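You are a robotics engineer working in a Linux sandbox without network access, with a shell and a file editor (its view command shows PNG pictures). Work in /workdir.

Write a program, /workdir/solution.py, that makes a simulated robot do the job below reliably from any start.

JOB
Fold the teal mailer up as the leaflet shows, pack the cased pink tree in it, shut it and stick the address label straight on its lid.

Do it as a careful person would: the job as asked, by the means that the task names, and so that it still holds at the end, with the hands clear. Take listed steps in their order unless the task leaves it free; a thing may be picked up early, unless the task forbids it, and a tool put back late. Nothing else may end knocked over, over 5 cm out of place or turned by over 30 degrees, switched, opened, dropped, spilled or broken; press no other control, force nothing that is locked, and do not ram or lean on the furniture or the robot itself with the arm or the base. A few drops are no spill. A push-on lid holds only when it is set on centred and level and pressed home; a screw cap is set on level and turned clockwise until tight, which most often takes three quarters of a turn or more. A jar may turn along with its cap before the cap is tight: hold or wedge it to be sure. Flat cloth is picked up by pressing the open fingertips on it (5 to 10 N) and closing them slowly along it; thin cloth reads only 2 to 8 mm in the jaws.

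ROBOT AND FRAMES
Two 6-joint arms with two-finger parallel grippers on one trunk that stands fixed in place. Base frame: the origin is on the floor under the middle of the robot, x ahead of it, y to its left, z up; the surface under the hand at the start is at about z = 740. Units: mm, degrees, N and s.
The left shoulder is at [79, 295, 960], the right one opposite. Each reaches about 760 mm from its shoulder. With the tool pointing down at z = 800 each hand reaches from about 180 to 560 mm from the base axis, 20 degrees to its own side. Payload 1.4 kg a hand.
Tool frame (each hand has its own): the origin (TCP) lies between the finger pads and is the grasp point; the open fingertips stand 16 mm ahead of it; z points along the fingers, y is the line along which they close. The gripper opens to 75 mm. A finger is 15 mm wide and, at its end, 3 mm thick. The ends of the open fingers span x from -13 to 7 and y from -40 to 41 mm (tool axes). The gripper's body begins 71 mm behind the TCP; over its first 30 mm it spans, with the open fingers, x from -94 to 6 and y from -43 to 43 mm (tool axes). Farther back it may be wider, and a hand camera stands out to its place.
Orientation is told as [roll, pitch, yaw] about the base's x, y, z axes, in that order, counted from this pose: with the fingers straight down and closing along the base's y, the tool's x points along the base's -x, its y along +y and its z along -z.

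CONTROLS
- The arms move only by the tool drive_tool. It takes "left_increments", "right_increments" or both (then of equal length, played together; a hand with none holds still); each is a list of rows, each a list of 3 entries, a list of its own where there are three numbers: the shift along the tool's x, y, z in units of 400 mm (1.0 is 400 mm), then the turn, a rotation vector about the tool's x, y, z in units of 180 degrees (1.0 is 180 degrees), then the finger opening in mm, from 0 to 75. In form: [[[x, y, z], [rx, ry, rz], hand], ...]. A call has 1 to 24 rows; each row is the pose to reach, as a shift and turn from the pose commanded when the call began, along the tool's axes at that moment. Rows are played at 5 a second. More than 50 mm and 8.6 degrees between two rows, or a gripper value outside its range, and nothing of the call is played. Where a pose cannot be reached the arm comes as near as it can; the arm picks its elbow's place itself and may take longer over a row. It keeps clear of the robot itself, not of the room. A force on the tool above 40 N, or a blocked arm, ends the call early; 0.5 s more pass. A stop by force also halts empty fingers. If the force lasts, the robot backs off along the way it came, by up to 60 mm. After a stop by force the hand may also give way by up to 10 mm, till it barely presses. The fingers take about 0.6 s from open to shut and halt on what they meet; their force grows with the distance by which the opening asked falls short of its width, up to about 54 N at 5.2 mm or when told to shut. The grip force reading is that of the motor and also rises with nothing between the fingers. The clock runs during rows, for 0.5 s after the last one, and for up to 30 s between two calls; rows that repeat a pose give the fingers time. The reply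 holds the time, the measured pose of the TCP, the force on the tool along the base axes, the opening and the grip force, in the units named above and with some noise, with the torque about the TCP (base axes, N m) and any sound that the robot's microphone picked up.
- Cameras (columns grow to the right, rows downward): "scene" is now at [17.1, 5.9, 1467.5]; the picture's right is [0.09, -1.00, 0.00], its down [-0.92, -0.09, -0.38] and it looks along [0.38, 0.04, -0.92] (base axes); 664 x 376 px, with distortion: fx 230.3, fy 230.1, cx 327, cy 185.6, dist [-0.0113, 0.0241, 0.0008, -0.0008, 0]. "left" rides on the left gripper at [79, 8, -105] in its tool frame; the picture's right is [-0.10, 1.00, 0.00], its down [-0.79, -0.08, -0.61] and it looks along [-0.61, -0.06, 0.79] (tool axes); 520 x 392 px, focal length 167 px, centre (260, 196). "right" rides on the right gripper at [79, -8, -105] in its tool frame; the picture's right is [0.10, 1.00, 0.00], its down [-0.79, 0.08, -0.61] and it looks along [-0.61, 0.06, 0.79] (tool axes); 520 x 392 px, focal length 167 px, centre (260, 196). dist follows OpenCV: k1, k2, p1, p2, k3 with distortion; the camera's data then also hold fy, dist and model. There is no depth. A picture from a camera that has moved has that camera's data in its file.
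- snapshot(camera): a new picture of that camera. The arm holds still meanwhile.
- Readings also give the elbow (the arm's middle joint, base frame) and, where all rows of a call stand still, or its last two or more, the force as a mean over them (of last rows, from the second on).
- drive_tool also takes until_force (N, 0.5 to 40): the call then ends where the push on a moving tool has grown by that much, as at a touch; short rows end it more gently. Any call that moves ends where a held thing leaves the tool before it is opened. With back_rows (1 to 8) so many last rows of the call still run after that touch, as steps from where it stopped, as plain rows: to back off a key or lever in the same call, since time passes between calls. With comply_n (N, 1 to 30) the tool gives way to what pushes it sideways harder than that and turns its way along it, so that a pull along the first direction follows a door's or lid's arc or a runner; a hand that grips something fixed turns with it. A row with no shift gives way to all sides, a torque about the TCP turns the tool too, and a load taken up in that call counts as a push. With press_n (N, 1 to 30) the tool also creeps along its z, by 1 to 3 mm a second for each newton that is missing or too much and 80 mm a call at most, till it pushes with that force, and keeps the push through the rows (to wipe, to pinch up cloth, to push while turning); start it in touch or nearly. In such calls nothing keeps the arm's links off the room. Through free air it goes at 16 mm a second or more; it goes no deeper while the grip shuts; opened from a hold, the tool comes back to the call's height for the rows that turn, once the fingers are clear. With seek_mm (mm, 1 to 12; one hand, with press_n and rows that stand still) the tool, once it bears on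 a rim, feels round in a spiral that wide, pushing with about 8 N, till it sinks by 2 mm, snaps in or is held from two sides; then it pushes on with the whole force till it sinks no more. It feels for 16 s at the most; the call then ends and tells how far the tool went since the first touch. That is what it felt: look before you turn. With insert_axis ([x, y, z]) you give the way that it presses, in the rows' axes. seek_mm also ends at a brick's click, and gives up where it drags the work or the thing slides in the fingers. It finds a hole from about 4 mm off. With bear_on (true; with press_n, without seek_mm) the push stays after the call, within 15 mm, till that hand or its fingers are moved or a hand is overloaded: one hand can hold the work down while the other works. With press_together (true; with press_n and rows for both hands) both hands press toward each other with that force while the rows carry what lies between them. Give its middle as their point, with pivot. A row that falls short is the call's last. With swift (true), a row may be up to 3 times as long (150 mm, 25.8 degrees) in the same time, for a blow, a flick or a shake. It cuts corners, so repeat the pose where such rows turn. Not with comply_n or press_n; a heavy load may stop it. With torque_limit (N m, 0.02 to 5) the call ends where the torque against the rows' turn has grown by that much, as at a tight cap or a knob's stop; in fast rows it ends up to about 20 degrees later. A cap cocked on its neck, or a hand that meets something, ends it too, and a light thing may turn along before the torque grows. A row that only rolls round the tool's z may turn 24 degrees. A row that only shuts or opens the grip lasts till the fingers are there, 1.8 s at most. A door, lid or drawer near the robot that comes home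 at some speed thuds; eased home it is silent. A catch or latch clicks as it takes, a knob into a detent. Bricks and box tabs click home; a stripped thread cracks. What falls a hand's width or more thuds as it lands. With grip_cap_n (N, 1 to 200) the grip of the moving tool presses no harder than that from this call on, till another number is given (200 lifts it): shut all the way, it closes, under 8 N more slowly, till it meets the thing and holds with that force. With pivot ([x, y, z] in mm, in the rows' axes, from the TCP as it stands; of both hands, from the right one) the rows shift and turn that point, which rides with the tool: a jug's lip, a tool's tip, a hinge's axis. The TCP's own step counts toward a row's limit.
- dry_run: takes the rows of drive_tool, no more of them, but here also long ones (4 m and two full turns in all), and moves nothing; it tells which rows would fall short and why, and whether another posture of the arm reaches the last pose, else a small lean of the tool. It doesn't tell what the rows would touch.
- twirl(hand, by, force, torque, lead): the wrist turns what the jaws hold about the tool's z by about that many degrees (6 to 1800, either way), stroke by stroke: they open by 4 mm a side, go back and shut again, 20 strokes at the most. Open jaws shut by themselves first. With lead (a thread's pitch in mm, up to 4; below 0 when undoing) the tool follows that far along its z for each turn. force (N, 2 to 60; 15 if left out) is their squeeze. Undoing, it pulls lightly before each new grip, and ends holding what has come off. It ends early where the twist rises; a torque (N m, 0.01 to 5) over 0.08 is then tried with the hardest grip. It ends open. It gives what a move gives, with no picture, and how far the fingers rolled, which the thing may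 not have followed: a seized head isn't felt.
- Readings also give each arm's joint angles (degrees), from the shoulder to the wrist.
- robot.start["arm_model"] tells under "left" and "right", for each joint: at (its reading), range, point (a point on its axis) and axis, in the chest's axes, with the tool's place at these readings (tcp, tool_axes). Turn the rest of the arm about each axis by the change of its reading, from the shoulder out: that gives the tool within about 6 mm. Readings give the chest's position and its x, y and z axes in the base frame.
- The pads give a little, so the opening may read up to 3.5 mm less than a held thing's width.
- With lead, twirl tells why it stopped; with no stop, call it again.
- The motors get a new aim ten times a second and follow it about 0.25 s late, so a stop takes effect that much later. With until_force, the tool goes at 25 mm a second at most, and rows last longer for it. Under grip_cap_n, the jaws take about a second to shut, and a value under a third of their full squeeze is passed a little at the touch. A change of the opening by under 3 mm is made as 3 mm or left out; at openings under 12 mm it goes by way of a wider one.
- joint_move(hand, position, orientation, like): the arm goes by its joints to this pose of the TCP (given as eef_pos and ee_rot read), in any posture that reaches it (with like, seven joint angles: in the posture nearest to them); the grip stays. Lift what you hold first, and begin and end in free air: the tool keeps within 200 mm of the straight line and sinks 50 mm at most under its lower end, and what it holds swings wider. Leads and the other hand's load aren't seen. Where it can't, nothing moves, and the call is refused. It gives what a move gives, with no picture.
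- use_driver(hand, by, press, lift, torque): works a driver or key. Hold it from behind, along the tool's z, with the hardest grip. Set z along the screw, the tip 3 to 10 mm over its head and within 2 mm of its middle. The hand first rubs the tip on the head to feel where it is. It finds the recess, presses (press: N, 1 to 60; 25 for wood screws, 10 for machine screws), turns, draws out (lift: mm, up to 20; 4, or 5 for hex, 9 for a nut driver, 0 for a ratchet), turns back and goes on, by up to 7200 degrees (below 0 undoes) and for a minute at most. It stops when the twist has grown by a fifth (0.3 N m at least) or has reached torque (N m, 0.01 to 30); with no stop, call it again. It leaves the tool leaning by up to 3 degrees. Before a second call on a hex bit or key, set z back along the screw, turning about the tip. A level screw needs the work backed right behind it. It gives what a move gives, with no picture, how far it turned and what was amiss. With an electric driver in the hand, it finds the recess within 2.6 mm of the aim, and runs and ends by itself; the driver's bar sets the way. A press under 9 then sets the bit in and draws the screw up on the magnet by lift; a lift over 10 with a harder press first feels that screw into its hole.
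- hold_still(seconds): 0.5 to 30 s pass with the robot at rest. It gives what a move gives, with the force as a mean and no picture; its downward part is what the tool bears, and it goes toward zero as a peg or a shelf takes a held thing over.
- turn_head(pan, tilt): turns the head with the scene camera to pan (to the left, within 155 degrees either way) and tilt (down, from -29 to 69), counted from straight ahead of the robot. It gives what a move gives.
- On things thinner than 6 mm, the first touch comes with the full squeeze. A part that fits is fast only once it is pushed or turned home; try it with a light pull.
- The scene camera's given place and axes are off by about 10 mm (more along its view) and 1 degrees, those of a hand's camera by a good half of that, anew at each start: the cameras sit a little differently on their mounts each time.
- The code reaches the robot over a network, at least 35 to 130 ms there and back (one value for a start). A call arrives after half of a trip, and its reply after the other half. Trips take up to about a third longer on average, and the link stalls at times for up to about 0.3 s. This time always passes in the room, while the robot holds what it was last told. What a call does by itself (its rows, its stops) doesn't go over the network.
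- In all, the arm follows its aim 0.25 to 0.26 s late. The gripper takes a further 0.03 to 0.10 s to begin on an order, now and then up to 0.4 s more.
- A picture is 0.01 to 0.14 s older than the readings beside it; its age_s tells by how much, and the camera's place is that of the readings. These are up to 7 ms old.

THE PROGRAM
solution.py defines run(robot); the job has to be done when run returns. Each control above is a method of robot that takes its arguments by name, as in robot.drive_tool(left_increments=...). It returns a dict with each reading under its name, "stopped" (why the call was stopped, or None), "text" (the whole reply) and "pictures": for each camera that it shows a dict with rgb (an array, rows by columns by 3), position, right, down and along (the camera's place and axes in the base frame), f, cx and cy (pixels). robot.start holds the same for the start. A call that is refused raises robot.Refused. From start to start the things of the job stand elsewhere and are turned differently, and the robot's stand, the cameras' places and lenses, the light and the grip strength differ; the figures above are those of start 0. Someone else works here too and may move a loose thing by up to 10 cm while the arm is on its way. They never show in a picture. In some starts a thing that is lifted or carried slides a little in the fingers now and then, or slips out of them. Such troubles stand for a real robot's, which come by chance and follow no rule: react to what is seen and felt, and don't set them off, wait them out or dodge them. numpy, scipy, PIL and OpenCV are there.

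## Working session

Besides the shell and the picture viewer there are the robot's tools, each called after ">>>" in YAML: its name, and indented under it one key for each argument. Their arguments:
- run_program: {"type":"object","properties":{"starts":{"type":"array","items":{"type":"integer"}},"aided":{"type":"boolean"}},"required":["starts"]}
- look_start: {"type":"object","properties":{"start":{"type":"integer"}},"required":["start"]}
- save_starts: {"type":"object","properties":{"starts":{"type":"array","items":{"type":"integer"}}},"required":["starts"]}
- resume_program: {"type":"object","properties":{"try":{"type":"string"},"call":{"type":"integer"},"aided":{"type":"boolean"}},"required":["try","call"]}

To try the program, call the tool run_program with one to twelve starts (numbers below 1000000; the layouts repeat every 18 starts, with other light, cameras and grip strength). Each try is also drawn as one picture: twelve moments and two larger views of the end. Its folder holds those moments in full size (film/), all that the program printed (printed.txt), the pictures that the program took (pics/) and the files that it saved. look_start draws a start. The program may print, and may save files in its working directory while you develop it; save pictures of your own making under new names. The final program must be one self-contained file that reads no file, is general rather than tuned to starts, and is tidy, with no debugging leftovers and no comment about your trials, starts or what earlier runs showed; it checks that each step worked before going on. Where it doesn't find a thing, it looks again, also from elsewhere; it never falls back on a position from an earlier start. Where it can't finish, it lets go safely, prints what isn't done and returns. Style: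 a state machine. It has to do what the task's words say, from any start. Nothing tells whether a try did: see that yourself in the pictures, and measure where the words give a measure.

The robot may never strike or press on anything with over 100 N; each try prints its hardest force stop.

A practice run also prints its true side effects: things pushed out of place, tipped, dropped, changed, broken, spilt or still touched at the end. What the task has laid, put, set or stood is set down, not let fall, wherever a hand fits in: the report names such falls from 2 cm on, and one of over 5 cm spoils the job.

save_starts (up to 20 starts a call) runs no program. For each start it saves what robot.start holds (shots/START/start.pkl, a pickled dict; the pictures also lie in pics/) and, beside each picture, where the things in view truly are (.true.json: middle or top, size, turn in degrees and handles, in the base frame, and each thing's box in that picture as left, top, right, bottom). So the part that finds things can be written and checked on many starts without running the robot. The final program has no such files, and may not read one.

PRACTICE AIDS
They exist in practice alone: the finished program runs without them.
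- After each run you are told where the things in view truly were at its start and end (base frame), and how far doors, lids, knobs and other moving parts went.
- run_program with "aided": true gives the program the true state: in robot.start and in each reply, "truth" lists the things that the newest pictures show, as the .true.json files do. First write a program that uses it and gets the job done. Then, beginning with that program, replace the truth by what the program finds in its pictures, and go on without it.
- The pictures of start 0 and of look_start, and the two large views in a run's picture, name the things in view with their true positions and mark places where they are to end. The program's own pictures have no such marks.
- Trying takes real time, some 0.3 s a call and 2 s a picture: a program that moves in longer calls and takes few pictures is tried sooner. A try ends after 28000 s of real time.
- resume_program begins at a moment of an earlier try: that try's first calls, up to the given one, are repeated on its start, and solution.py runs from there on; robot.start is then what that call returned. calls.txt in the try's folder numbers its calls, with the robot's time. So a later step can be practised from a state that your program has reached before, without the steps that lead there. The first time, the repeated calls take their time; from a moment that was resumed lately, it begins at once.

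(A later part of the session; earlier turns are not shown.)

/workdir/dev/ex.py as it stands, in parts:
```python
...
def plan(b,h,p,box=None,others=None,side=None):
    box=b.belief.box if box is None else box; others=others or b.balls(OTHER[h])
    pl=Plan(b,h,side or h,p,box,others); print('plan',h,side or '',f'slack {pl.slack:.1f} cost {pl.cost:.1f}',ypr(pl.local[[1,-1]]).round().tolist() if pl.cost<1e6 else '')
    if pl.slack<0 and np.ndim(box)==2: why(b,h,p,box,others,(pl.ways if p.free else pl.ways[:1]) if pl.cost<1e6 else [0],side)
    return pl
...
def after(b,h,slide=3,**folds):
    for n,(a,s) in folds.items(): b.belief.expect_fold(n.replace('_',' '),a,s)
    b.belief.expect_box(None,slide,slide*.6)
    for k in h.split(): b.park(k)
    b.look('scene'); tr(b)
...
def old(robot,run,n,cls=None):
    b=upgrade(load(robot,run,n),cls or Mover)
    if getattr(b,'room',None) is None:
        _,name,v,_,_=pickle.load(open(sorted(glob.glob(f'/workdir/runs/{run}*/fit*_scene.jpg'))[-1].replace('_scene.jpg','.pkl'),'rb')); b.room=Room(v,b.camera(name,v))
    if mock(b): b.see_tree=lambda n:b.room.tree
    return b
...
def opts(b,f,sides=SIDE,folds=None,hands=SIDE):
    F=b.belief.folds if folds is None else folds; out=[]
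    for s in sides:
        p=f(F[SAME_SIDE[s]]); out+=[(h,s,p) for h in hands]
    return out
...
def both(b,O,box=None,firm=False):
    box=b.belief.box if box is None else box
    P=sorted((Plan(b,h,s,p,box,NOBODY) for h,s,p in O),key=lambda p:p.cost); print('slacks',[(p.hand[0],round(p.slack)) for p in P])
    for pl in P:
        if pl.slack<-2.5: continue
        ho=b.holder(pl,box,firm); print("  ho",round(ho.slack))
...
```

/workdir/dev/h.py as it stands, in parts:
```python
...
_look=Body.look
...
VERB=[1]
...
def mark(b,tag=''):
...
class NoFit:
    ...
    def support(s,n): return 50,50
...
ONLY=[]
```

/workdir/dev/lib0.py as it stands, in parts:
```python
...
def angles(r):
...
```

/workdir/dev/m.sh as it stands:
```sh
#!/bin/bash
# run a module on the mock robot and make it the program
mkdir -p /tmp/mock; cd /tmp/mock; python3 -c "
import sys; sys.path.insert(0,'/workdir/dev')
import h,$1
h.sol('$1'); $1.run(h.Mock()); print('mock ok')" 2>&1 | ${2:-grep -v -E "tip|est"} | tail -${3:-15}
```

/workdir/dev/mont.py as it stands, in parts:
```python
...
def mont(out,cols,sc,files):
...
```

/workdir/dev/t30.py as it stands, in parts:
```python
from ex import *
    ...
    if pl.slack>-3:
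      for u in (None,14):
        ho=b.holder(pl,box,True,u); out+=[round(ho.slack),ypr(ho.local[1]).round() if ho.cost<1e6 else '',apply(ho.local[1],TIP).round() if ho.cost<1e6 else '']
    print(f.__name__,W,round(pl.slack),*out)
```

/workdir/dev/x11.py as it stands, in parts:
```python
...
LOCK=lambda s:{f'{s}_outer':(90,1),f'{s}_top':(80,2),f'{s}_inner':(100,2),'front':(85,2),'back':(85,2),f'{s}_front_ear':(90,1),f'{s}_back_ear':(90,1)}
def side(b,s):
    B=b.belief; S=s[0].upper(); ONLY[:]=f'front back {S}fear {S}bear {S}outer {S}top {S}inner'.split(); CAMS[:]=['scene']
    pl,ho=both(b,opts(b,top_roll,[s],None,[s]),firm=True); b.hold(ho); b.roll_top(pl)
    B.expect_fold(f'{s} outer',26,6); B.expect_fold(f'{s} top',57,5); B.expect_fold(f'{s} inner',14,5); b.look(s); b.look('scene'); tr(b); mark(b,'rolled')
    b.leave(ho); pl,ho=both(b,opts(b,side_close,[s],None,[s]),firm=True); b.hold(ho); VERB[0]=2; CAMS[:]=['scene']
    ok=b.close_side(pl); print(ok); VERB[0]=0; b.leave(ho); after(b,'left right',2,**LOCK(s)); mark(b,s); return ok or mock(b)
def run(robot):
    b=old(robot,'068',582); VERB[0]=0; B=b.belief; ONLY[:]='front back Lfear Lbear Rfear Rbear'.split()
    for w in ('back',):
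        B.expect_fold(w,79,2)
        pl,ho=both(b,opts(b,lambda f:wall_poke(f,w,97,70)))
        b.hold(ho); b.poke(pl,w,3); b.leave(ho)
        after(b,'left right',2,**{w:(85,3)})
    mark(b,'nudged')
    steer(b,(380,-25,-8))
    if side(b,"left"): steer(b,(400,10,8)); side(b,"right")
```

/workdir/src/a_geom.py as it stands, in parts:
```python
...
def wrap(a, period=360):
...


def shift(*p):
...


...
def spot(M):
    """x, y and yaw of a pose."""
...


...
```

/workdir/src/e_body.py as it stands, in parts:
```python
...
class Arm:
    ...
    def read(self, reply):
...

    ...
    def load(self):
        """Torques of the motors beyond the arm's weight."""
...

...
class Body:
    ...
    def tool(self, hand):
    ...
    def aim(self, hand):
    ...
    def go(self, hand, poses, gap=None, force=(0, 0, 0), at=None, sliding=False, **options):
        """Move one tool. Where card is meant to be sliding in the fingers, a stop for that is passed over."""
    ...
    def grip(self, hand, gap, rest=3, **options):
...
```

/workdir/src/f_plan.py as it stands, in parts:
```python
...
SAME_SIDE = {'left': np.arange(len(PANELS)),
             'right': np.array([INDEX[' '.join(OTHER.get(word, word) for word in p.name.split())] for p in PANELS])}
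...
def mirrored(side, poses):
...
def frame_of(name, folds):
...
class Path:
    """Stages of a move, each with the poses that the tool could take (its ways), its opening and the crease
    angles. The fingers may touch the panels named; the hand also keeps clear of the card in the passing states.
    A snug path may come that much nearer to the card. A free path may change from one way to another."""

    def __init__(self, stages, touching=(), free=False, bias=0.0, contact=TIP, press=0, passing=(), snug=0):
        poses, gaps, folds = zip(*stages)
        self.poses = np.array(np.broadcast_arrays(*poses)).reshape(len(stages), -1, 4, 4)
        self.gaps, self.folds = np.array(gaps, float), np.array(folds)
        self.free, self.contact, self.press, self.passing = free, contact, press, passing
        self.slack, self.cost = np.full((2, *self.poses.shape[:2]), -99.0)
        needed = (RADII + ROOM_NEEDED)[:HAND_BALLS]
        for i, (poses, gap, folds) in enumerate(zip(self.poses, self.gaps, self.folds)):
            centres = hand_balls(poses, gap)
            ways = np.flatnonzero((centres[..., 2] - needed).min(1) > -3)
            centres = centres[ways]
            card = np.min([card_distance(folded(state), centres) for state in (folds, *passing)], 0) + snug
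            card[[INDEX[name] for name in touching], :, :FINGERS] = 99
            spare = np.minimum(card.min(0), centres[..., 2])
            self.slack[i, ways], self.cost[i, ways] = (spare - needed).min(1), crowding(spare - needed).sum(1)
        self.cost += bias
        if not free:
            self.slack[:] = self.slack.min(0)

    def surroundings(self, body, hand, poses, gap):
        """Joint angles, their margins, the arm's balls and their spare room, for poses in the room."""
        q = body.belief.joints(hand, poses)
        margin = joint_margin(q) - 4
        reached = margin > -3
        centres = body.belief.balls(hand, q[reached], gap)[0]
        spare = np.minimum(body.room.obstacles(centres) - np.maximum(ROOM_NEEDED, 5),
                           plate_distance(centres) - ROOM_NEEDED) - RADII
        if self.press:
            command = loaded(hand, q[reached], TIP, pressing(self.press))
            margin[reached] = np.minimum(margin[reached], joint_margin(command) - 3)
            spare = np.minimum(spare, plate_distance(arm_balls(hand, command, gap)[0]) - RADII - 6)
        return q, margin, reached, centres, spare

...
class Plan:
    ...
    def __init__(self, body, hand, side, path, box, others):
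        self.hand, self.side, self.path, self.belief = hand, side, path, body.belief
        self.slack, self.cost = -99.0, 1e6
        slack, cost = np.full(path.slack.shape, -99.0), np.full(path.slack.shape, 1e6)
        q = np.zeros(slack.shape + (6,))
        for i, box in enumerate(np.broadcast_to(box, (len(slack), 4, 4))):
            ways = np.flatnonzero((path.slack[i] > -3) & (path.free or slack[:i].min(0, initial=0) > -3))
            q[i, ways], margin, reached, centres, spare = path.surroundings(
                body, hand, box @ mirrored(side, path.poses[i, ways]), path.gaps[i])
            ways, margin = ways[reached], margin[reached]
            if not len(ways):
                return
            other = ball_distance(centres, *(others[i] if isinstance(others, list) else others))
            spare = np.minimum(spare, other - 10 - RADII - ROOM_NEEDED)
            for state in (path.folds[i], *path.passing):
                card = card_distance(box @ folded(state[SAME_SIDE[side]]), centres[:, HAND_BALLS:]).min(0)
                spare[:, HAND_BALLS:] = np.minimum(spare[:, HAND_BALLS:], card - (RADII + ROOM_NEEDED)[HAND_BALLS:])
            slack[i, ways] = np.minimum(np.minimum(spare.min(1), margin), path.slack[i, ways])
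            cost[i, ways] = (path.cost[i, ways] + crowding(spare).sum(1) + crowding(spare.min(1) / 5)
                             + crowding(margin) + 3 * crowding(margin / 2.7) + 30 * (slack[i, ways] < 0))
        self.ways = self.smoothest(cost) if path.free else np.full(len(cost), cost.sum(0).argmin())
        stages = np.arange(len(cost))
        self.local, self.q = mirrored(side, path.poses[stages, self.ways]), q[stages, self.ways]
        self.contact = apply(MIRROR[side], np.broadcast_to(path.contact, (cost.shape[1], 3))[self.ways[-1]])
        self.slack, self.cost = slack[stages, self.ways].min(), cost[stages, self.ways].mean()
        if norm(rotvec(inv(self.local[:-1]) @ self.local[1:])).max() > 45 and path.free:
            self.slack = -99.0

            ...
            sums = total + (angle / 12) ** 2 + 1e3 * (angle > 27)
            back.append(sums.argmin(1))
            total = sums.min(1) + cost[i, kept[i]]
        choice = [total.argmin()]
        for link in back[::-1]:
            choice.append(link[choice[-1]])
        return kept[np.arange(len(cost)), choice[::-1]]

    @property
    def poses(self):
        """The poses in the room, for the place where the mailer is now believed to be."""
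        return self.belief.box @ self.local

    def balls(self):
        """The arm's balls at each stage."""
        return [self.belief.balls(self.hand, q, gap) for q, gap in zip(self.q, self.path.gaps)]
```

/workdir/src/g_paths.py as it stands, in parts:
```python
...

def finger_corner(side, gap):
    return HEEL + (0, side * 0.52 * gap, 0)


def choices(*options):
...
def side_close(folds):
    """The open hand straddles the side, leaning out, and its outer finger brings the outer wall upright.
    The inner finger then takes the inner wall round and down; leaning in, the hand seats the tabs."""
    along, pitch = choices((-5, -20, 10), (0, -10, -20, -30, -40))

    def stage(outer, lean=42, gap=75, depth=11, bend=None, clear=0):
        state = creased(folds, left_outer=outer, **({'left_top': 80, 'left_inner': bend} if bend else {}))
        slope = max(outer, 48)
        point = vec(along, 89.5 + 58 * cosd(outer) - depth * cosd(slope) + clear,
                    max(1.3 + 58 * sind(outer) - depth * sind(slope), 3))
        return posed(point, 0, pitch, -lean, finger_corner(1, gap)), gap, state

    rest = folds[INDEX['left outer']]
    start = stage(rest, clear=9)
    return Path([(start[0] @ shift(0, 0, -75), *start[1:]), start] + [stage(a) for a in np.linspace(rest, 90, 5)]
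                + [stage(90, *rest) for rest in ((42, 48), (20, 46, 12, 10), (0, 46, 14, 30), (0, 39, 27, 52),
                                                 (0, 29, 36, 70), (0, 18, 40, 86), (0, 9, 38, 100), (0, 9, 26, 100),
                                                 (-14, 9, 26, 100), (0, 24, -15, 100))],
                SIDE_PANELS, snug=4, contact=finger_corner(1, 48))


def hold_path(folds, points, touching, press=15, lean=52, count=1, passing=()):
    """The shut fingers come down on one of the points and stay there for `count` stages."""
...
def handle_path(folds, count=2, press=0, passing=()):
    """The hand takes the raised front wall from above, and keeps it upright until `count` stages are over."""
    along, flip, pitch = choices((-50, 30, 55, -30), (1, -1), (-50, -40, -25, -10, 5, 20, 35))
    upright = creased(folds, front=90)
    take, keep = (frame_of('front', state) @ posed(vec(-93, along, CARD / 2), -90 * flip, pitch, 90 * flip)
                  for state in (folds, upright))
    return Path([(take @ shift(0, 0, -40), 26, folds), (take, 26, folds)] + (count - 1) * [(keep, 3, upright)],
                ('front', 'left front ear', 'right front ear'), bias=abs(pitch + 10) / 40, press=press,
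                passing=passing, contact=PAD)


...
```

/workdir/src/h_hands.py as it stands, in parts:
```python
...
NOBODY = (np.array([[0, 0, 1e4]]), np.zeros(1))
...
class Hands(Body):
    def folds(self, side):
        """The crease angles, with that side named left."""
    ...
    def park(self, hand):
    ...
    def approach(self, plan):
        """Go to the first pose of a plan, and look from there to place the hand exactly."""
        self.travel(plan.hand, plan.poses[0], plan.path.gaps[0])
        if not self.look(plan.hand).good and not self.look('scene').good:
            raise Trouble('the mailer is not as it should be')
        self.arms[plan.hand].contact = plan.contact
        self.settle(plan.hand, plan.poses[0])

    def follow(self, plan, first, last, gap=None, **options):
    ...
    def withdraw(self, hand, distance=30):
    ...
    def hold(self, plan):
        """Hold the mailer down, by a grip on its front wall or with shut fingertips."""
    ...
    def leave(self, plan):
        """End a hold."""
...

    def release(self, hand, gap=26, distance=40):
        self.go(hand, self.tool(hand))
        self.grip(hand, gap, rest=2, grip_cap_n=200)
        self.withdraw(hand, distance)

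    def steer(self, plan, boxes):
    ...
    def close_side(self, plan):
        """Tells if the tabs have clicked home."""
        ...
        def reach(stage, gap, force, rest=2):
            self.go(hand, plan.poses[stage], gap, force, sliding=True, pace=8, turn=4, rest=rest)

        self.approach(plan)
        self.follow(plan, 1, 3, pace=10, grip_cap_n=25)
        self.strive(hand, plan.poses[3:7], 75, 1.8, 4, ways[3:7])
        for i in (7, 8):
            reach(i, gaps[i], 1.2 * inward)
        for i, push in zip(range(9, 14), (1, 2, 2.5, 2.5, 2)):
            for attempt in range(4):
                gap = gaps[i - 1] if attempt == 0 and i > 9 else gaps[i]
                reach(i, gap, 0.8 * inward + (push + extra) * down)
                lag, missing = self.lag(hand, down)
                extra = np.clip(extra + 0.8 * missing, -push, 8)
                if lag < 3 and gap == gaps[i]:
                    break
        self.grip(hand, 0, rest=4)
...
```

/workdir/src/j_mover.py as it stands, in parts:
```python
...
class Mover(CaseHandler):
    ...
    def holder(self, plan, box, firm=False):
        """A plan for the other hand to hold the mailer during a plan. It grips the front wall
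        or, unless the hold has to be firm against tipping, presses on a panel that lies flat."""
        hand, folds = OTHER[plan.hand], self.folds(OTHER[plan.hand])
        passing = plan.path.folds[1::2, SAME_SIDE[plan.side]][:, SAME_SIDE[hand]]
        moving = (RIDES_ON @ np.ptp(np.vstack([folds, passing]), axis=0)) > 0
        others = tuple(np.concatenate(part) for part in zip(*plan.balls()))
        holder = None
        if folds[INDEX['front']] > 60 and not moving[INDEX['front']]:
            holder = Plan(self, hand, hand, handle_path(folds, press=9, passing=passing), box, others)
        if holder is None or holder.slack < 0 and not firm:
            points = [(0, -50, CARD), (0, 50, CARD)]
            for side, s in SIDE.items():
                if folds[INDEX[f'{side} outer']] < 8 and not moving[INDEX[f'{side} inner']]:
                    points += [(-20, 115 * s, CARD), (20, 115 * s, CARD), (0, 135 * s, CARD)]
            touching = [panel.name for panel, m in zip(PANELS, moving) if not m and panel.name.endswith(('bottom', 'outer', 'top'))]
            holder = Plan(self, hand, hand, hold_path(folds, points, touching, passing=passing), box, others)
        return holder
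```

View /workdir/w/a.png

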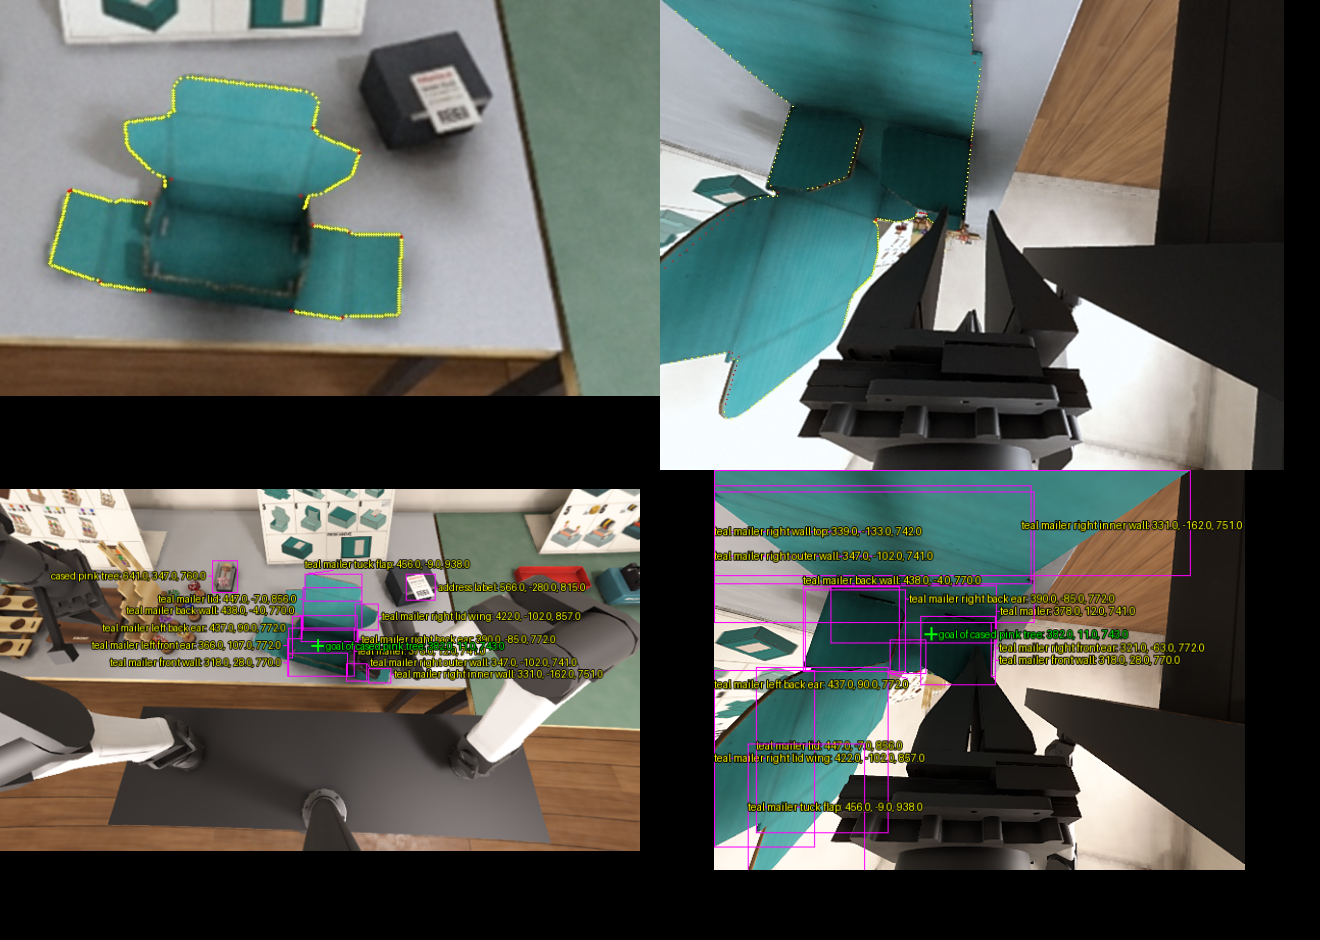

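```bash
cd /workdir; python3 - <<'E'
p='src/g_paths.py'; s=open(p).read()
s=s.replace("""                ('front', 'left front ear', 'right front ear'), bias=abs(pitch + 10) / 40, press=press,
                passing=passing, contact=PAD)""","""                ['front'] + [ear for ear in ('left front ear', 'right front ear') if folds[INDEX[ear]] < 20],
                bias=abs(pitch + 10) / 40, press=press, passing=passing, contact=PAD)""")
s=s.replace("choices((-50, 30, 55, -30), (1, -1), (-50, -40, -25, -10, 5, 20, 35))","choices((-50, -38, -26, 26, 38, 55), (1, -1), (-50, -42, -34, -24, -10, 5, 20, 35))")
open(p,'w').write(s)
E
sed -i "s/b=old(robot,'068',582)/b=old(robot,'069',612)/; s/for w in ('back',):/for w in ():/" dev/x11.py; cd dev; python3 t30.py 2>&1 | cut -c1-170 | sed 's/b.holder(pl,box,True,u)//' | tail -3;  sed -i 's/b.holder(pl,box,True,u)/b.holder(pl,box,True)/; s/for u in (None,14)/for u in (None,)/' t30.py;  python3 t30.py 2>&1 | cut -c1-170; ./m.sh x11 "grep -v est" 40
```

```text
  File "/workdir/dev/t30.py", line 11, in <module>
    ho=; out+=[round(ho.slack),ypr(ho.local[1]).round() if ho.cost<1e6 else '',apply(ho.local[1],TIP).round() if ho.cost<1e6 else '']
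TypeError: Mover.holder() takes from 3 to 4 positional arguments but 5 were given
top_roll (380, -25, -8) 2 6 [ 90. -50.  -9.] [-64. -26.  35.]
top_roll (380, -25, 0) 1 2 [ 90. -50.  -9.] [-64. -26.  35.]
top_roll (380, 20, -8) 0 7 [ 90. -50.  -9.] [-64. -26.  35.]
top_roll (360, -50, -15) 2 7 [ 90. -50.  -9.] [-64. -26.  35.]
top_roll (400, 0, 0) 2 4 [ 90. -50.  -9.] [-64. -26.  35.]
top_roll (420, -20, -10) 2 7 [ 90. -50.  -9.] [-64. -26.  35.]
side_close (380, -25, -8) 12 3 [ 90. -50.  -9.] [-64. -26.  35.]
side_close (380, -25, 0) 12 2 [ 90. -50.  -9.] [-64. -26.  35.]
side_close (380, 20, -8) 12 7 [ 90. -50.  -9.] [-64. -26.  35.]
side_close (360, -50, -15) 12 7 [ 90. -50.  -9.] [-64. -26.  35.]
side_close (400, 0, 0) 12 2 [ 90. -50.  -9.] [-64. -26.  35.]
side_close (420, -20, -10) 12 7 [ 90. -50.  -9.] [-64. -26.  35.]
plan left  slack 20.6 cost 0.1 [[-90.0, -10.0, 5.0], [-90.0, -10.0, 0.0]]
plan right  slack 29.5 cost 0.1 [[90.0, -10.0, -5.0], [90.0, -10.0, 0.0]]
629  | None
slacks [('l', 1)]
  ho 1
 use left left [[-0.0, -28.0, -58.0], [-0.0, -28.0, 2.0]] hold [-62.  -26.   35.2] 1
669  | None
slacks [('l', 6)]
  ho 6
 use left left [[-0.0, -40.0, -42.0], [-0.0, -40.0, 0.0]] hold [-62.  -26.   35.2] 6
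False
730  | None
plan left  slack 27.0 cost 0.1 [[-90.0, -10.0, 5.0], [-90.0, -10.0, 0.0]]
plan right  slack 26.7 cost 0.1 [[90.0, -10.0, -5.0], [90.0, -10.0, 0.0]]
748  | None
slacks [('r', 1)]
  ho 4
 use right right [[-0.0, -28.0, 58.0], [-0.0, -28.0, -2.0]] hold [-62.   26.   35.2] 4
787  | None
slacks [('r', 14)]
  ho 4
 use right right [[0.0, -30.0, 42.0], [-0.0, -30.0, 0.0]] hold [-62.   26.   35.2] 4
False
848  | None
mock ok
```

>>> resume_program:
  try: "069_start8"
  call: 612
  aided: true

```text
start 8: the program crashed; ended at 1141 s after 27 calls; force stops 0; side effects: none; picture: runs/070_start8/film.png
truly, at the start (base frame, mm): teal mailer middle [401.0, 14.0, 741.0], turned -96.0 degrees; cased pink tree middle [578.0, 191.0, 760.0], turned 142.0 degrees; teal mailer inside top [405.0, 14.0, 743.0], turned -96.0 degrees; address label middle [566.0, -280.0, 815.0], turned -73.0 degrees; orange carnelian tree middle [371.0, 485.0, 772.0], turned -90.0 degrees; yellow citrine tree middle [406.0, 425.0, 772.0], turned -90.0 degrees; purple amethyst tree middle [451.0, 485.0, 772.0], turned -90.0 degrees; blue sodalite tree middle [486.0, 425.0, 772.0], turned -90.0 degrees; stepped side middle [483.0, 551.0, 850.0], turned -90.0 degrees; stepped side middle [483.0, 599.0, 850.0], turned -90.0 degrees; slotted block middle [484.0, 575.0, 750.0], turned -90.0 degrees; green aventurine tree middle [536.0, 485.0, 772.0], turned -90.0 degrees; new roller middle [531.0, -750.0, 766.0], turned -90.0 degrees; roller cradle middle [531.0, -745.0, 752.0], turned -90.0 degrees; red garnet tree middle [571.0, 425.0, 772.0], turned -90.0 degrees; teal mailer left inner wall middle [421.0, 195.0, 741.0], turned to 0.0 degrees (shut 90.0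, open 0.0)
truly, at the end (base frame, mm): teal mailer middle [368.0, -13.0, 741.0], turned -105.0 degrees; cased pink tree middle [641.0, 347.0, 760.0], turned 179.0 degrees; teal mailer inside top [372.0, -14.0, 743.0], turned -105.0 degrees; address label middle [566.0, -280.0, 815.0], turned -73.0 degrees; teal mailer right front ear middle [302.0, -88.0, 776.0], turned to 79.2 degrees (shut 90.0, open 0.0); teal mailer front wall middle [301.0, 5.0, 768.0], turned to 69.6 degrees (shut 90.0, open 0.0); teal mailer right outer wall middle [338.0, -126.0, 742.0], turned to 0.1 degrees (shut 90.0, open 0.0); teal mailer right back ear middle [380.0, -109.0, 772.0], turned to 77.8 degrees (shut 90.0, open 0.0); teal mailer back wall middle [428.0, -28.0, 771.0], turned to 84.3 degrees (shut 90.0, open 0.0); teal mailer right wall top middle [330.0, -158.0, 742.0], turned to 0.3 degrees (shut 90.0, open 0.0); teal mailer left front ear middle [348.0, 85.0, 776.0], turned to 80.8 degrees (shut 90.0, open 0.0); teal mailer lid middle [436.0, -31.0, 856.0], turned to 0.4 degrees (shut 90.0, open 0.0); teal mailer right inner wall middle [322.0, -187.0, 751.0], turned to 18.2 degrees (shut 90.0, open 0.0); teal mailer right lid wing middle [411.0, -126.0, 858.0], turned to 0.0 degrees (shut 90.0, open 0.0); teal mailer left back ear middle [426.0, 66.0, 772.0], turned to 76.5 degrees (shut 90.0, open 0.0); teal mailer left outer wall middle [398.0, 101.0, 742.0], turned to 0.0 degrees (shut 90.0, open 0.0)
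truly, parts that move: teal mailer left inner wall turns from 90 (shut) to 0 (open) degrees: 0 at the start, 0 to 21.4 on the way, 21.4 at the end; teal mailer left lid wing turns from 90 (shut) to 0 (open) degrees: 0.5 at the start, 0.5 to 0.5 on the way, 0.5 at the end; teal mailer left wall top turns from 90 (shut) to 0 (open) degrees: 1 at the start, 1 to 1 on the way, 1 at the end; teal mailer front wall turns from 90 (shut) to 0 (open) degrees: 80.2 at the start, 69.6 to 90.1 on the way, 69.6 at the end; teal mailer left front ear turns from 90 (shut) to 0 (open) degrees: 80.9 at the start, 80.8 to 80.9 on the way, 80.8 at the end; teal mailer left back ear turns from 90 (shut) to 0 (open) degrees: 76.6 at the start, 76.5 to 76.6 on the way, 76.5 at the end; teal mailer left outer wall turns from 90 (shut) to 0 (open) degrees: -0 at the start, -0 to 0.1 on the way, 0 at the end; teal mailer right front ear turns from 90 (shut) to 0 (open) degrees: 79.3 at the start, 79.2 to 79.3 on the way, 79.2 at the end
## mark 612 nudged t=1100 real=0
plan left  slack 20.6 cost 0.1 [[-90.0, -10.0, 5.0], [-90.0, -10.0, 0.0]]
plan right  slack 29.5 cost 0.1 [[90.0, -10.0, -5.0], [90.0, -10.0, 0.0]]
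632  | front 85 back 86 Lfear 81 Lbear 77 Rfear 79 Rbear 78 0
slacks [('l', 1)]
  ho 1
 use left left [[-0.0, -28.0, -58.0], [-0.0, -28.0, 2.0]] hold [-62.  -26.   35.2] 1
Traceback (most recent call last):
  File "/workdir/dev/x11.py", line 18, in run
    if side(b,"left"): steer(b,(400,10,8)); side(b,"right")
       ~~~~^^^^^^^^^^
  File "/workdir/dev/x11.py", line 5, in side
    pl,ho=both(b,opts(b,top_roll,[s],None,[s]),firm=True); b.hold(ho); b.roll_top(pl)
                                                           ~~~~~~^^^^
  File "/workdir/src/h_hands.py", line 50, in hold
    self.take_card(plan)
    ~~~~~~~~~~~~~~^^^^^^
  File "/workdir/src/h_hands.py", line 125, in take_card
    raise Trouble('the fingers have missed the card')
e_body.Trouble: the fingers have missed the card
```

```bash
cd /workdir; tail -9 runs/070_start8/calls.txt | cut -c1-220; ls runs/070_start8 | tr '\n' ' '; cat > dev/t31.py <<'E'
from ex import *
import glob
for f in sorted(glob.glob('/workdir/runs/'+sys.argv[1]+'*/fit*.pkl'))[-int(sys.argv[2]):]:
    b,name,v,T,fresh=pickle.load(open(f,'rb')); B=b.belief
    print(f[-10:],name,'prior',spot(B.box),B.folds[1:3],np.sqrt(np.diag(B.P))[B.FOLDS][1:3])
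    import h; fit=h._look(b,name,v); m=T['teal mailer']
    print('   post',spot(B.box),B.folds[1:3],np.sqrt(np.diag(B.P))[B.FOLDS][1:3],fit.share.round(2),fit.support('front'),'true',m['centre'],wrap(m['yaw']+90),T['teal mailer front wall']['now'],'teal mailer front wall' in fresh)
E
cd dev; python3 t31.py 070 3; cd ..;  python3 - <<'E'
import cv2,sys,glob; sys.path.insert(0,'dev'); from mont import mont
R='runs/070_start8/'
a=cv2.imread(R+'film.png')[600:]; mont('w/a.png',2,1,[cv2.resize(cv2.imread(sorted(glob.glob(R+'fit*_right.jpg'))[-1]),None,fx=.6,fy=.6),a[:,640:]])
E
```

```text
631 1128.0 s drive_tool
632 1128.1 s snapshot
633 1132.4 s drive_tool
634 1133.8 s drive_tool
635 1133.8 s snapshot
636 1136.3 s drive_tool
637 1138.0 s drive_tool
638 1139.0 s drive_tool
639 1140.8 s drive_tool
calls.txt ck612.pkl film film.png fit614.pkl fit614_left.jpg fit632.pkl fit632_scene.jpg fit635.pkl fit635_right.jpg pics printed.txt solution.py fit614.pkl left prior [376.9  55.7  -0.3] [85.  88.5] [3.4 0.7]
   post [376.6  55.5  -0.4] [85. 88.] [3.7 0.7] 0.93 (0, 0) true [377.0, 64.0, 741.0] 0.0 85.2 True
fit632.pkl scene prior [380. -25.  -8.] [85. 88.] [3.7 0.7]
   post [380.2 -23.3  -8. ] [85.  86.7] [4.  0.7] 0.96 (0, 2) true [381.0, -15.0, 741.0] -8.0 85.2 False
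fit635.pkl right prior [380.2 -23.3  -8. ] [85.  86.7] [4.  0.7]
   post [375.5 -20.6 -10.8] [75.3 84.8] [0.6 0.5] 0.84 (16, 19) true [376.0, -16.0, 741.0] -10.0 73.8 True
```

View /workdir/w/a.png

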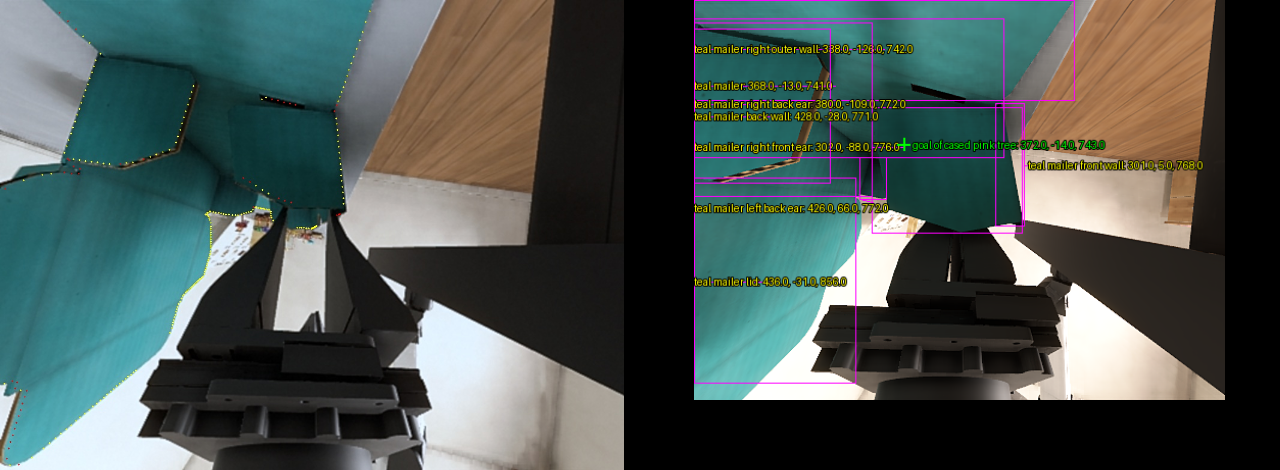

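```bash
cd /workdir; python3 - <<'E'
p='src/g_paths.py'; s=open(p).read()
s=s.replace("return Path([(take @ shift(0, 0, -40), 26, folds), (take, 26, folds)]","above = shift(52 * frame_of('front', folds)[:3, :3] @ (-1, 0, 0)) @ take\n    return Path([(above, 26, folds), (take, 26, folds)]")
s=s.replace('''def finger_corner(''','''def renewable(maker):
    """The path can be made again for other crease angles."""
    def make(folds, *rest, **named):
        path = maker(folds, *rest, **named)
        path.renew = lambda folds: maker(folds, *rest, **named)
        return path
    return make


def finger_corner(''',1)
for f in 'front_roll back_roll side_close handle_path'.split(): s=s.replace(f'def {f}(',f'@renewable\ndef {f}(')
open(p,'w').write(s)
p='src/f_plan.py'; s=open(p).read()
s=s.replace("self.free, self.contact, self.press, self.passing = free, contact, press, passing\n","self.free, self.contact, self.press, self.passing, self.renew = free, contact, press, passing, None\n")
s=s.replace('''    @property
    def poses(self):''','''    def refresh(self):
        """Keep the way, but follow the creases as they are now believed to stand."""
        if self.path.renew:
            path = self.path.renew(self.belief.folds[SAME_SIDE[self.side]])
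            self.local = mirrored(self.side, path.poses[np.arange(len(self.ways)), self.ways])

    @property
    def poses(self):''')
open(p,'w').write(s)
p='src/h_hands.py'; s=open(p).read()
s=s.replace("        self.arms[plan.hand].contact = plan.contact\n","        self.arms[plan.hand].contact = plan.contact\n        plan.refresh()\n")
open(p,'w').write(s)
E
cd dev;  ./m.sh x11 "grep -v est" 40
```

```text
Traceback (most recent call last):
  File "<string>", line 4, in <module>
    h.sol('x11'); x11.run(h.Mock()); print('mock ok')
                  ~~~~~~~^^^^^^^^^^
  File "/workdir/dev/x11.py", line 18, in run
    if side(b,"left"): steer(b,(400,10,8)); side(b,"right")
       ~~~~^^^^^^^^^^
  File "/workdir/dev/x11.py", line 5, in side
    pl,ho=both(b,opts(b,top_roll,[s],None,[s]),firm=True); b.hold(ho); b.roll_top(pl)
    ^^^^^
TypeError: cannot unpack non-iterable NoneType object
plan left  slack 20.6 cost 0.1 [[-90.0, -10.0, 5.0], [-90.0, -10.0, 0.0]]
plan right  slack 29.5 cost 0.1 [[90.0, -10.0, -5.0], [90.0, -10.0, 0.0]]
629  | None
slacks [('l', 1)]
  ho -99
```

```bash
cd /workdir; python3 - <<'E'
p='src/f_plan.py'; s=open(p).read()
s=s.replace("for state in (folds, *passing)], 0) + snug","for state in self.states(i)], 0) + snug")
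s=s.replace("            for state in (path.folds[i], *path.passing):\n","            for state in path.states(i):\n")
s=s.replace("    def surroundings(",'''    def states(self, i):
        return [self.folds[i], *(self.passing if i == len(self.folds) - 1 else ())]

    def surroundings(''')
s=s.replace("the hand also keeps clear of the card in the passing states.","at its last stage the hand also keeps clear of the card\n    in the passing states.")
open(p,'w').write(s)
p='src/j_mover.py'; s=open(p).read()
s=s.replace("handle_path(folds, press=9, passing=passing), box, others)","handle_path(folds, press=9, passing=passing), box, [NOBODY, others, others])")
s=s.replace("hold_path(folds, points, touching, passing=passing), box, others)","hold_path(folds, points, touching, passing=passing), box, [NOBODY, others])")
open(p,'w').write(s)
p='src/h_hands.py'; s=open(p).read()
s=s.replace('''    def release(self, hand, gap=26, distance=40):
        self.go(hand, self.tool(hand))
        self.grip(hand, gap, rest=2, grip_cap_n=200)
        self.withdraw(hand, distance)
''','''    def release(self, hand):
        """Let go of the front wall, and lift the hand off it."""
        self.go(hand, self.tool(hand))
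        self.grip(hand, 26, rest=2, grip_cap_n=200)
        self.go(hand, shift(0, 0, 50) @ self.aim(hand))
''')
open(p,'w').write(s)
p='dev/x11.py'; s=open(p).read()
s=s.replace("b.leave(ho); pl,ho=both(b,opts(b,side_close,[s],None,[s]),firm=True); b.hold(ho);","pl=plan(b,s,side_close(b.folds(s)));").replace("VERB[0]=0; b.leave(ho)","VERB[0]=0; b.park(s); b.leave(ho)")
open(p,'w').write(s)
E
cd dev;  ./m.sh x11 "grep -v est" 40
```

```text
plan left  slack 20.6 cost 0.1 [[-90.0, -10.0, 5.0], [-90.0, -10.0, 0.0]]
plan right  slack 29.5 cost 0.1 [[90.0, -10.0, -5.0], [90.0, -10.0, 0.0]]
629  | None
slacks [('l', 1)]
  ho 1
 use left left [[-0.0, -28.0, -58.0], [-0.0, -28.0, 2.0]] hold [-62.  -26.   35.2] 1
669  | None
plan left  slack 6.1 cost 0.2 [[-0.0, -40.0, -42.0], [-0.0, -40.0, 0.0]]
False
720  | None
plan left  slack 27.0 cost 0.1 [[-90.0, -10.0, 5.0], [-90.0, -10.0, 0.0]]
plan right  slack 26.7 cost 0.1 [[90.0, -10.0, -5.0], [90.0, -10.0, 0.0]]
738  | None
slacks [('r', 1)]
  ho 4
 use right right [[-0.0, -28.0, 58.0], [-0.0, -28.0, -2.0]] hold [-62.   26.   35.2] 4
777  | None
plan right  slack 6.1 cost 0.1 [[-0.0, -40.0, 42.0], [-0.0, -40.0, 0.0]]
False
828  | None
mock ok
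```

>>> resume_program:
  try: "069_start8"
  call: 612
  aided: true

```text
start 8: the program ran to its end; ended at 1406 s after 217 calls; force stops 0; side effects: none; picture: runs/071_start8/film.png
truly, at the start (base frame, mm): teal mailer middle [401.0, 14.0, 741.0], turned -96.0 degrees; cased pink tree middle [578.0, 191.0, 760.0], turned 142.0 degrees; teal mailer inside top [405.0, 14.0, 743.0], turned -96.0 degrees; address label middle [566.0, -280.0, 815.0], turned -73.0 degrees; orange carnelian tree middle [371.0, 485.0, 772.0], turned -90.0 degrees; yellow citrine tree middle [406.0, 425.0, 772.0], turned -90.0 degrees; purple amethyst tree middle [451.0, 485.0, 772.0], turned -90.0 degrees; blue sodalite tree middle [486.0, 425.0, 772.0], turned -90.0 degrees; stepped side middle [483.0, 551.0, 850.0], turned -90.0 degrees; stepped side middle [483.0, 599.0, 850.0], turned -90.0 degrees; slotted block middle [484.0, 575.0, 750.0], turned -90.0 degrees; green aventurine tree middle [536.0, 485.0, 772.0], turned -90.0 degrees; new roller middle [531.0, -750.0, 766.0], turned -90.0 degrees; roller cradle middle [531.0, -745.0, 752.0], turned -90.0 degrees; red garnet tree middle [571.0, 425.0, 772.0], turned -90.0 degrees; teal mailer left inner wall middle [421.0, 195.0, 741.0], turned to 0.0 degrees (shut 90.0, open 0.0)
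truly, at the end (base frame, mm): teal mailer middle [400.0, 21.0, 741.0], turned -81.0 degrees; cased pink tree middle [641.0, 347.0, 760.0], turned 179.0 degrees; teal mailer inside top [404.0, 22.0, 743.0], turned -81.0 degrees; address label middle [566.0, -280.0, 815.0], turned -73.0 degrees; orange carnelian tree middle [371.0, 485.0, 772.0], turned -90.0 degrees; yellow citrine tree middle [406.0, 425.0, 772.0], turned -90.0 degrees; purple amethyst tree middle [451.0, 485.0, 772.0], turned -90.0 degrees; blue sodalite tree middle [486.0, 425.0, 772.0], turned -90.0 degrees; stepped side middle [483.0, 551.0, 850.0], turned -90.0 degrees; stepped side middle [483.0, 599.0, 850.0], turned -90.0 degrees; green aventurine tree middle [536.0, 485.0, 772.0], turned -90.0 degrees; slotted block middle [484.0, 575.0, 750.0], turned -90.0 degrees; red garnet tree middle [571.0, 425.0, 772.0], turned -90.0 degrees; teal mailer left lid wing middle [452.0, 128.0, 858.0], turned to 0.5 degrees (shut 90.0, open 0.0); teal mailer left wall top middle [387.0, 105.0, 800.0], turned to 79.1 degrees (shut 90.0, open 0.0); teal mailer right wall top middle [419.0, -104.0, 787.0], turned to 61.7 degrees (shut 90.0, open 0.0)
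truly, parts that move: teal mailer left inner wall turns from 90 (shut) to 0 (open) degrees: 0 at the start, 0 to 111.3 on the way, 100.1 at the end; teal mailer left lid wing turns from 90 (shut) to 0 (open) degrees: 0.5 at the start, 0.5 to 0.5 on the way, 0.5 at the end; teal mailer left wall top turns from 90 (shut) to 0 (open) degrees: 1 at the start, 1 to 96.8 on the way, 79.1 at the end; teal mailer front wall turns from 90 (shut) to 0 (open) degrees: 85.2 at the start, 84.6 to 90.9 on the way, 88.7 at the end; teal mailer right front ear turns from 90 (shut) to 0 (open) degrees: 79.3 at the start, 79.2 to 89.8 on the way, 85.2 at the end; teal mailer lid turns from 90 (shut) to 0 (open) degrees: 0.4 at the start, 0.2 to 0.4 on the way, 0.2 at the end; teal mailer right back ear turns from 90 (shut) to 0 (open) degrees: 77.8 at the start, 77.7 to 89.9 on the way, 82.4 at the end; teal mailer left front ear turns from 90 (shut) to 0 (open) degrees: 80.8 at the start, 80.8 to 90 on the way, 89.5 at the end
 90 back 84 Lfear 90 Lbear 90 Louter 90 Ltop 80 Linner 101 0
True
728  | front 90 back 84 Lfear 90 Lbear 90 Louter 90 Ltop 79 Linner 100 0
## mark 728 left t=1255 real=285
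plan left  slack 27.4 cost 0.1 [[-90.0, -10.0, 4.0], [-90.0, -10.0, 0.0]]
plan right  slack 29.2 cost 0.1 [[90.0, -10.0, -4.0], [90.0, -10.0, 0.0]]
   fit 731 left 0.57 177
746  | front 88 back 84 Lfear 90 Lbear 90 Louter 90 Ltop 79 Linner 100 0
slacks [('r', 2)]
  ho 3
 use right right [[-0.0, -28.0, 58.0], [-0.0, -28.0, -2.0]] hold [-61.5  26.   35.2] 3
780  | front 89 back 84 Rfear 81 Rbear 78 Router 24 Rtop 61 Rinner 14 0
## mark 780 rolled t=1344 real=446
plan right  slack 7.5 cost 0.1 [[-0.0, -40.0, 42.0], [-0.0, -40.0, 0.0]]
   fit 783 right 0.81 308
783  | front 89 back 84 Rfear 81 Rbear 78 Router 24 Rtop 61 Rinner 14 0
791 lag 1.0 push 1.8 gap 75.0 tip [ 12.2 -98.9  57.7] | front 88 back 84 Rfear 84 Rbear 78 Router 41 Rtop 61 Rinner 14 0
793 lag 3.4 push 1.9 gap 75.0 tip [ 12.2 -89.9  65.4] | front 88 back 84 Rfear 86 Rbear 82 Router 54 Rtop 61 Rinner 14 0
795 lag 1.5 push 2.3 gap 75.0 tip [ 13.  -76.9  71.7] | front 88 back 84 Rfear 88 Rbear 86 Router 71 Rtop 61 Rinner 14 0
797 lag -0.7 push 2.5 gap 75.0 tip [ 12.6 -62.4  74.5] | front 88 back 84 Rfear 90 Rbear 90 Router 90 Rtop 61 Rinner 14 0
801 lag -1.5 push 1.3 gap 45.6 tip [ 15.1 -64.1  47.9] | front 89 back 84 Rfear 90 Rbear 90 Router 90 Rtop 84 Rinner 31 0
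803 lag -0.1 push 1.9 gap 45.6 tip [ 16.3 -64.7  36.5] | front 89 back 84 Rfear 90 Rbear 90 Router 90 Rtop 88 Rinner 38 0
805 lag -1.1 push 1.9 gap 38.0 tip [ 16.2 -67.8  35.1] | front 89 back 84 Rfear 90 Rbear 90 Router 90 Rtop 92 Rinner 43 0
807 lag 1.6 push 2.2 gap 37.8 tip [ 17.  -69.3  29.1] | front 89 back 85 Rfear 90 Rbear 90 Router 90 Rtop 94 Rinner 46 0
809 lag -0.5 push 2.4 gap 27.6 tip [ 16.2 -72.8  26.9] | front 89 back 85 Rfear 90 Rbear 90 Router 90 Rtop 96 Rinner 57 0
811 lag 1.4 push 2.4 gap 27.6 tip [ 16.9 -74.6  25.1] | front 89 back 86 Rfear 90 Rbear 90 Router 90 Rtop 97 Rinner 57 0
813 lag 0.5 push 2.6 gap 22.4 tip [ 16.4 -75.9  24.1] | front 89 back 86 Rfear 90 Rbear 90 Router 90 Rtop 96 Rinner 65 0
815 lag -1.2 push 2.2 gap 20.0 tip [ 16.2 -77.4  25. ] | front 89 back 86 Rfear 89 Rbear 89 Router 89 Rtop 90 Rinner 74 0
817 lag -1.4 push 2.0 gap 19.2 tip [ 16.2 -77.9  24.8] | front 89 back 86 Rfear 89 Rbear 89 Router 89 Rtop 87 Rinner 77 0
False
829  | front 89 back 86 Rfear 85 Rbear 82 Router 47 Rtop 62 Rinner 44 0
## mark 829 right t=1405 real=560
```

```bash
cd /workdir; sed -n 6,32p runs/071_start8/printed.txt | cut -c1-170
```

```text
  ho 0
 use left left [[-0.0, -28.0, -58.0], [-0.0, -28.0, 2.0]] hold [-61.5 -26.   35.2] 0
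668  | front 90 back 81 Lfear 83 Lbear 77 Louter 25 Ltop 56 Linner 13 0
## mark 668 rolled t=1188 real=154
plan left  slack 9.2 cost 0.1 [[-0.0, -30.0, -42.0], [-0.0, -30.0, 0.0]]
   fit 671 left 0.82 369
671  | front 90 back 81 Lfear 83 Lbear 77 Louter 24 Ltop 56 Linner 13 0
677 lag -2.4 push 1.8 gap 75.0 tip [17.2 97.3 60.6] | front 90 back 81 Lfear 86 Lbear 77 Louter 44 Ltop 56 Linner 13 0
679 lag 2.8 push 1.5 gap 75.0 tip [16.8 90.3 67.2] | front 90 back 79 Lfear 87 Lbear 79 Louter 54 Ltop 56 Linner 13 1
681 lag 2.7 push 1.9 gap 75.0 tip [16.6 78.3 73.8] | front 90 back 78 Lfear 88 Lbear 84 Louter 70 Ltop 56 Linner 13 1
683 lag 1.9 push 2.2 gap 75.0 tip [16.9 64.3 76.4] | front 90 back 78 Lfear 89 Lbear 89 Louter 88 Ltop 56 Linner 13 0
685 lag 1.0 push 2.5 gap 75.0 tip [17.  63.4 76.8] | front 90 back 78 Lfear 90 Lbear 91 Louter 89 Ltop 55 Linner 13 0
689 lag 3.6 push 1.3 gap 45.6 tip [18.8 65.1 52.2] | front 90 back 80 Lfear 90 Lbear 96 Louter 90 Ltop 68 Linner 42 0
691 lag 3.5 push 1.9 gap 45.6 tip [18.9 65.  51.9] | front 90 back 80 Lfear 90 Lbear 96 Louter 90 Ltop 69 Linner 42 0
693 lag 3.0 push 2.6 gap 45.6 tip [18.6 65.  51.5] | front 90 back 80 Lfear 90 Lbear 96 Louter 90 Ltop 69 Linner 42 0
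695 lag 1.6 push 3.3 gap 45.6 tip [18.4 64.6 50. ] | front 90 back 80 Lfear 90 Lbear 96 Louter 90 Ltop 70 Linner 43 0
697 lag -2.2 push 4.6 gap 45.6 tip [16.8 66.2 33.6] | front 90 back 80 Lfear 90 Lbear 94 Louter 90 Ltop 68 Linner 63 0
699 lag -2.7 push 4.1 gap 38.8 tip [15.9 68.7 32.9] | front 90 back 81 Lfear 90 Lbear 94 Louter 90 Ltop 68 Linner 70 0
701 lag -0.7 push 4.0 gap 38.4 tip [16.2 70.4 25.9] | front 90 back 81 Lfear 90 Lbear 92 Louter 90 Ltop 70 Linner 74 0
703 lag -2.2 push 3.8 gap 28.8 tip [15.3 73.9 24.2] | front 90 back 82 Lfear 90 Lbear 92 Louter 90 Ltop 71 Linner 84 0
705 lag -1.2 push 3.3 gap 28.8 tip [15.7 76.  21.5] | front 90 back 82 Lfear 90 Lbear 90 Louter 89 Ltop 74 Linner 82 0
707 lag -2.4 push 3.1 gap 17.8 tip [14.8 79.9 20. ] | front 90 back 83 Lfear 90 Lbear 90 Louter 89 Ltop 77 Linner 92 0
709 lag -4.3 push 2.1 gap 17.8 tip [15.7 81.7 20.2] | front 90 back 83 Lfear 90 Lbear 89 Louter 89 Ltop 77 Linner 92 0
711 lag -4.2 push 1.2 gap 10.0 tip [14.9 83.9 20.3] | front 90 back 83 Lfear 90 Lbear 90 Louter 90 Ltop 69 Linner 109 0
  !! 717 heard: click, click
718 lag -2.2 push 19.0 gap 13.8 tip [15.9 83.  33.8] | front 90 back 84 Lfear 90 Lbear 90 Louter 90 Ltop 80 Linner 101 0
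True
```

```bash
cd /workdir; python3 - <<'E'
p='src/g_paths.py'; s=open(p).read()
s=s.replace("""(0, 29, 36, 70), (0, 18, 40, 86), (0, 9, 38, 100), (0, 9, 26, 100),
                                                 (-14, 9, 26, 100), (0, 24, -15, 100))],""","""(0, 29, 36, 70), (-8, 20, 38, 86, 4), (-8, 14, 38, 100, 4),
                                                 (8, 10, 34, 100), (0, 9, 26, 100), (-14, 9, 26, 100, 3),
                                                 (0, 24, -15, 100))],""")
open(p,'w').write(s)
p='src/h_hands.py'; s=open(p).read()
a=s.index("        for i, push in zip(range(9, 14)")
s=s[:a]+'''        for i, push in zip(range(9, 13), (1, 2, 2.5, 2.5)):
            for attempt in range(4):
                gap = gaps[i - 1] if attempt == 0 and i > 9 else gaps[i]
                reach(i, gap, 0.8 * inward + (push + extra) * down)
                lag, missing = self.lag(hand, down)
                extra = np.clip(extra + 0.8 * missing, -push, 8)
                if lag < 3 and gap == gaps[i]:
                    break
        for squeeze in (14, 10, 18, 14, 22, 12):
            reach(13, 22, 2 * down)
            self.grip(hand, 0, rest=6, grip_cap_n=20)
            self.lag(hand, down)
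            reach(14, 0, 0 * down, 4)
            self.lag(hand, down)
            if self.clicks == clicks and self.arms[hand].opening < 13:
                self.grip(hand, 0, rest=4, grip_cap_n=squeeze)
                reach(15, 0, 16 * down)
                self.lag(hand, down)
                reach(16, 0, 19 * down, 3)
                self.lag(hand, down)
            if self.clicks > clicks:
                break
            self.go(hand, self.tool(hand), 22, sliding=True)
        self.go(hand, self.tool(hand), sliding=True)
        if self.clicks > clicks:
            self.grip(hand, 24, rest=2, grip_cap_n=200)
            self.go(hand, plan.poses[[15, 17]], pace=10)
        else:
            self.grip(hand, 75, rest=4, grip_cap_n=200)
            self.go(hand, plan.poses[[9, 7, 4, 1, 0]], pace=10)
        return self.clicks > clicks
'''
open(p,'w').write(s)
E
cat > dev/x12.py <<'E'
from x11 import *
def run(robot):
    b=old(robot,'071',780); B=b.belief; s='right'; S='R'; ONLY[:]=f'front back {S}fear {S}bear {S}outer {S}top {S}inner'.split()
    pl=plan(b,s,side_close(b.folds(s))); VERB[0]=2
    ok=b.close_side(pl); print(ok); VERB[0]=0; b.park(s); b.release('left'); after(b,'left right',2,**LOCK(s)); mark(b,s)
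E
sed -i 's/^    def renew_free.*//' src/f_plan.py; cd dev; ./m.sh x12 "grep -v est" 10
```

```text
plan right  slack 8.6 cost 0.1 [[-0.0, -40.0, 42.0], [-0.0, -40.0, 0.0]]
False
855  | None
mock ok
```

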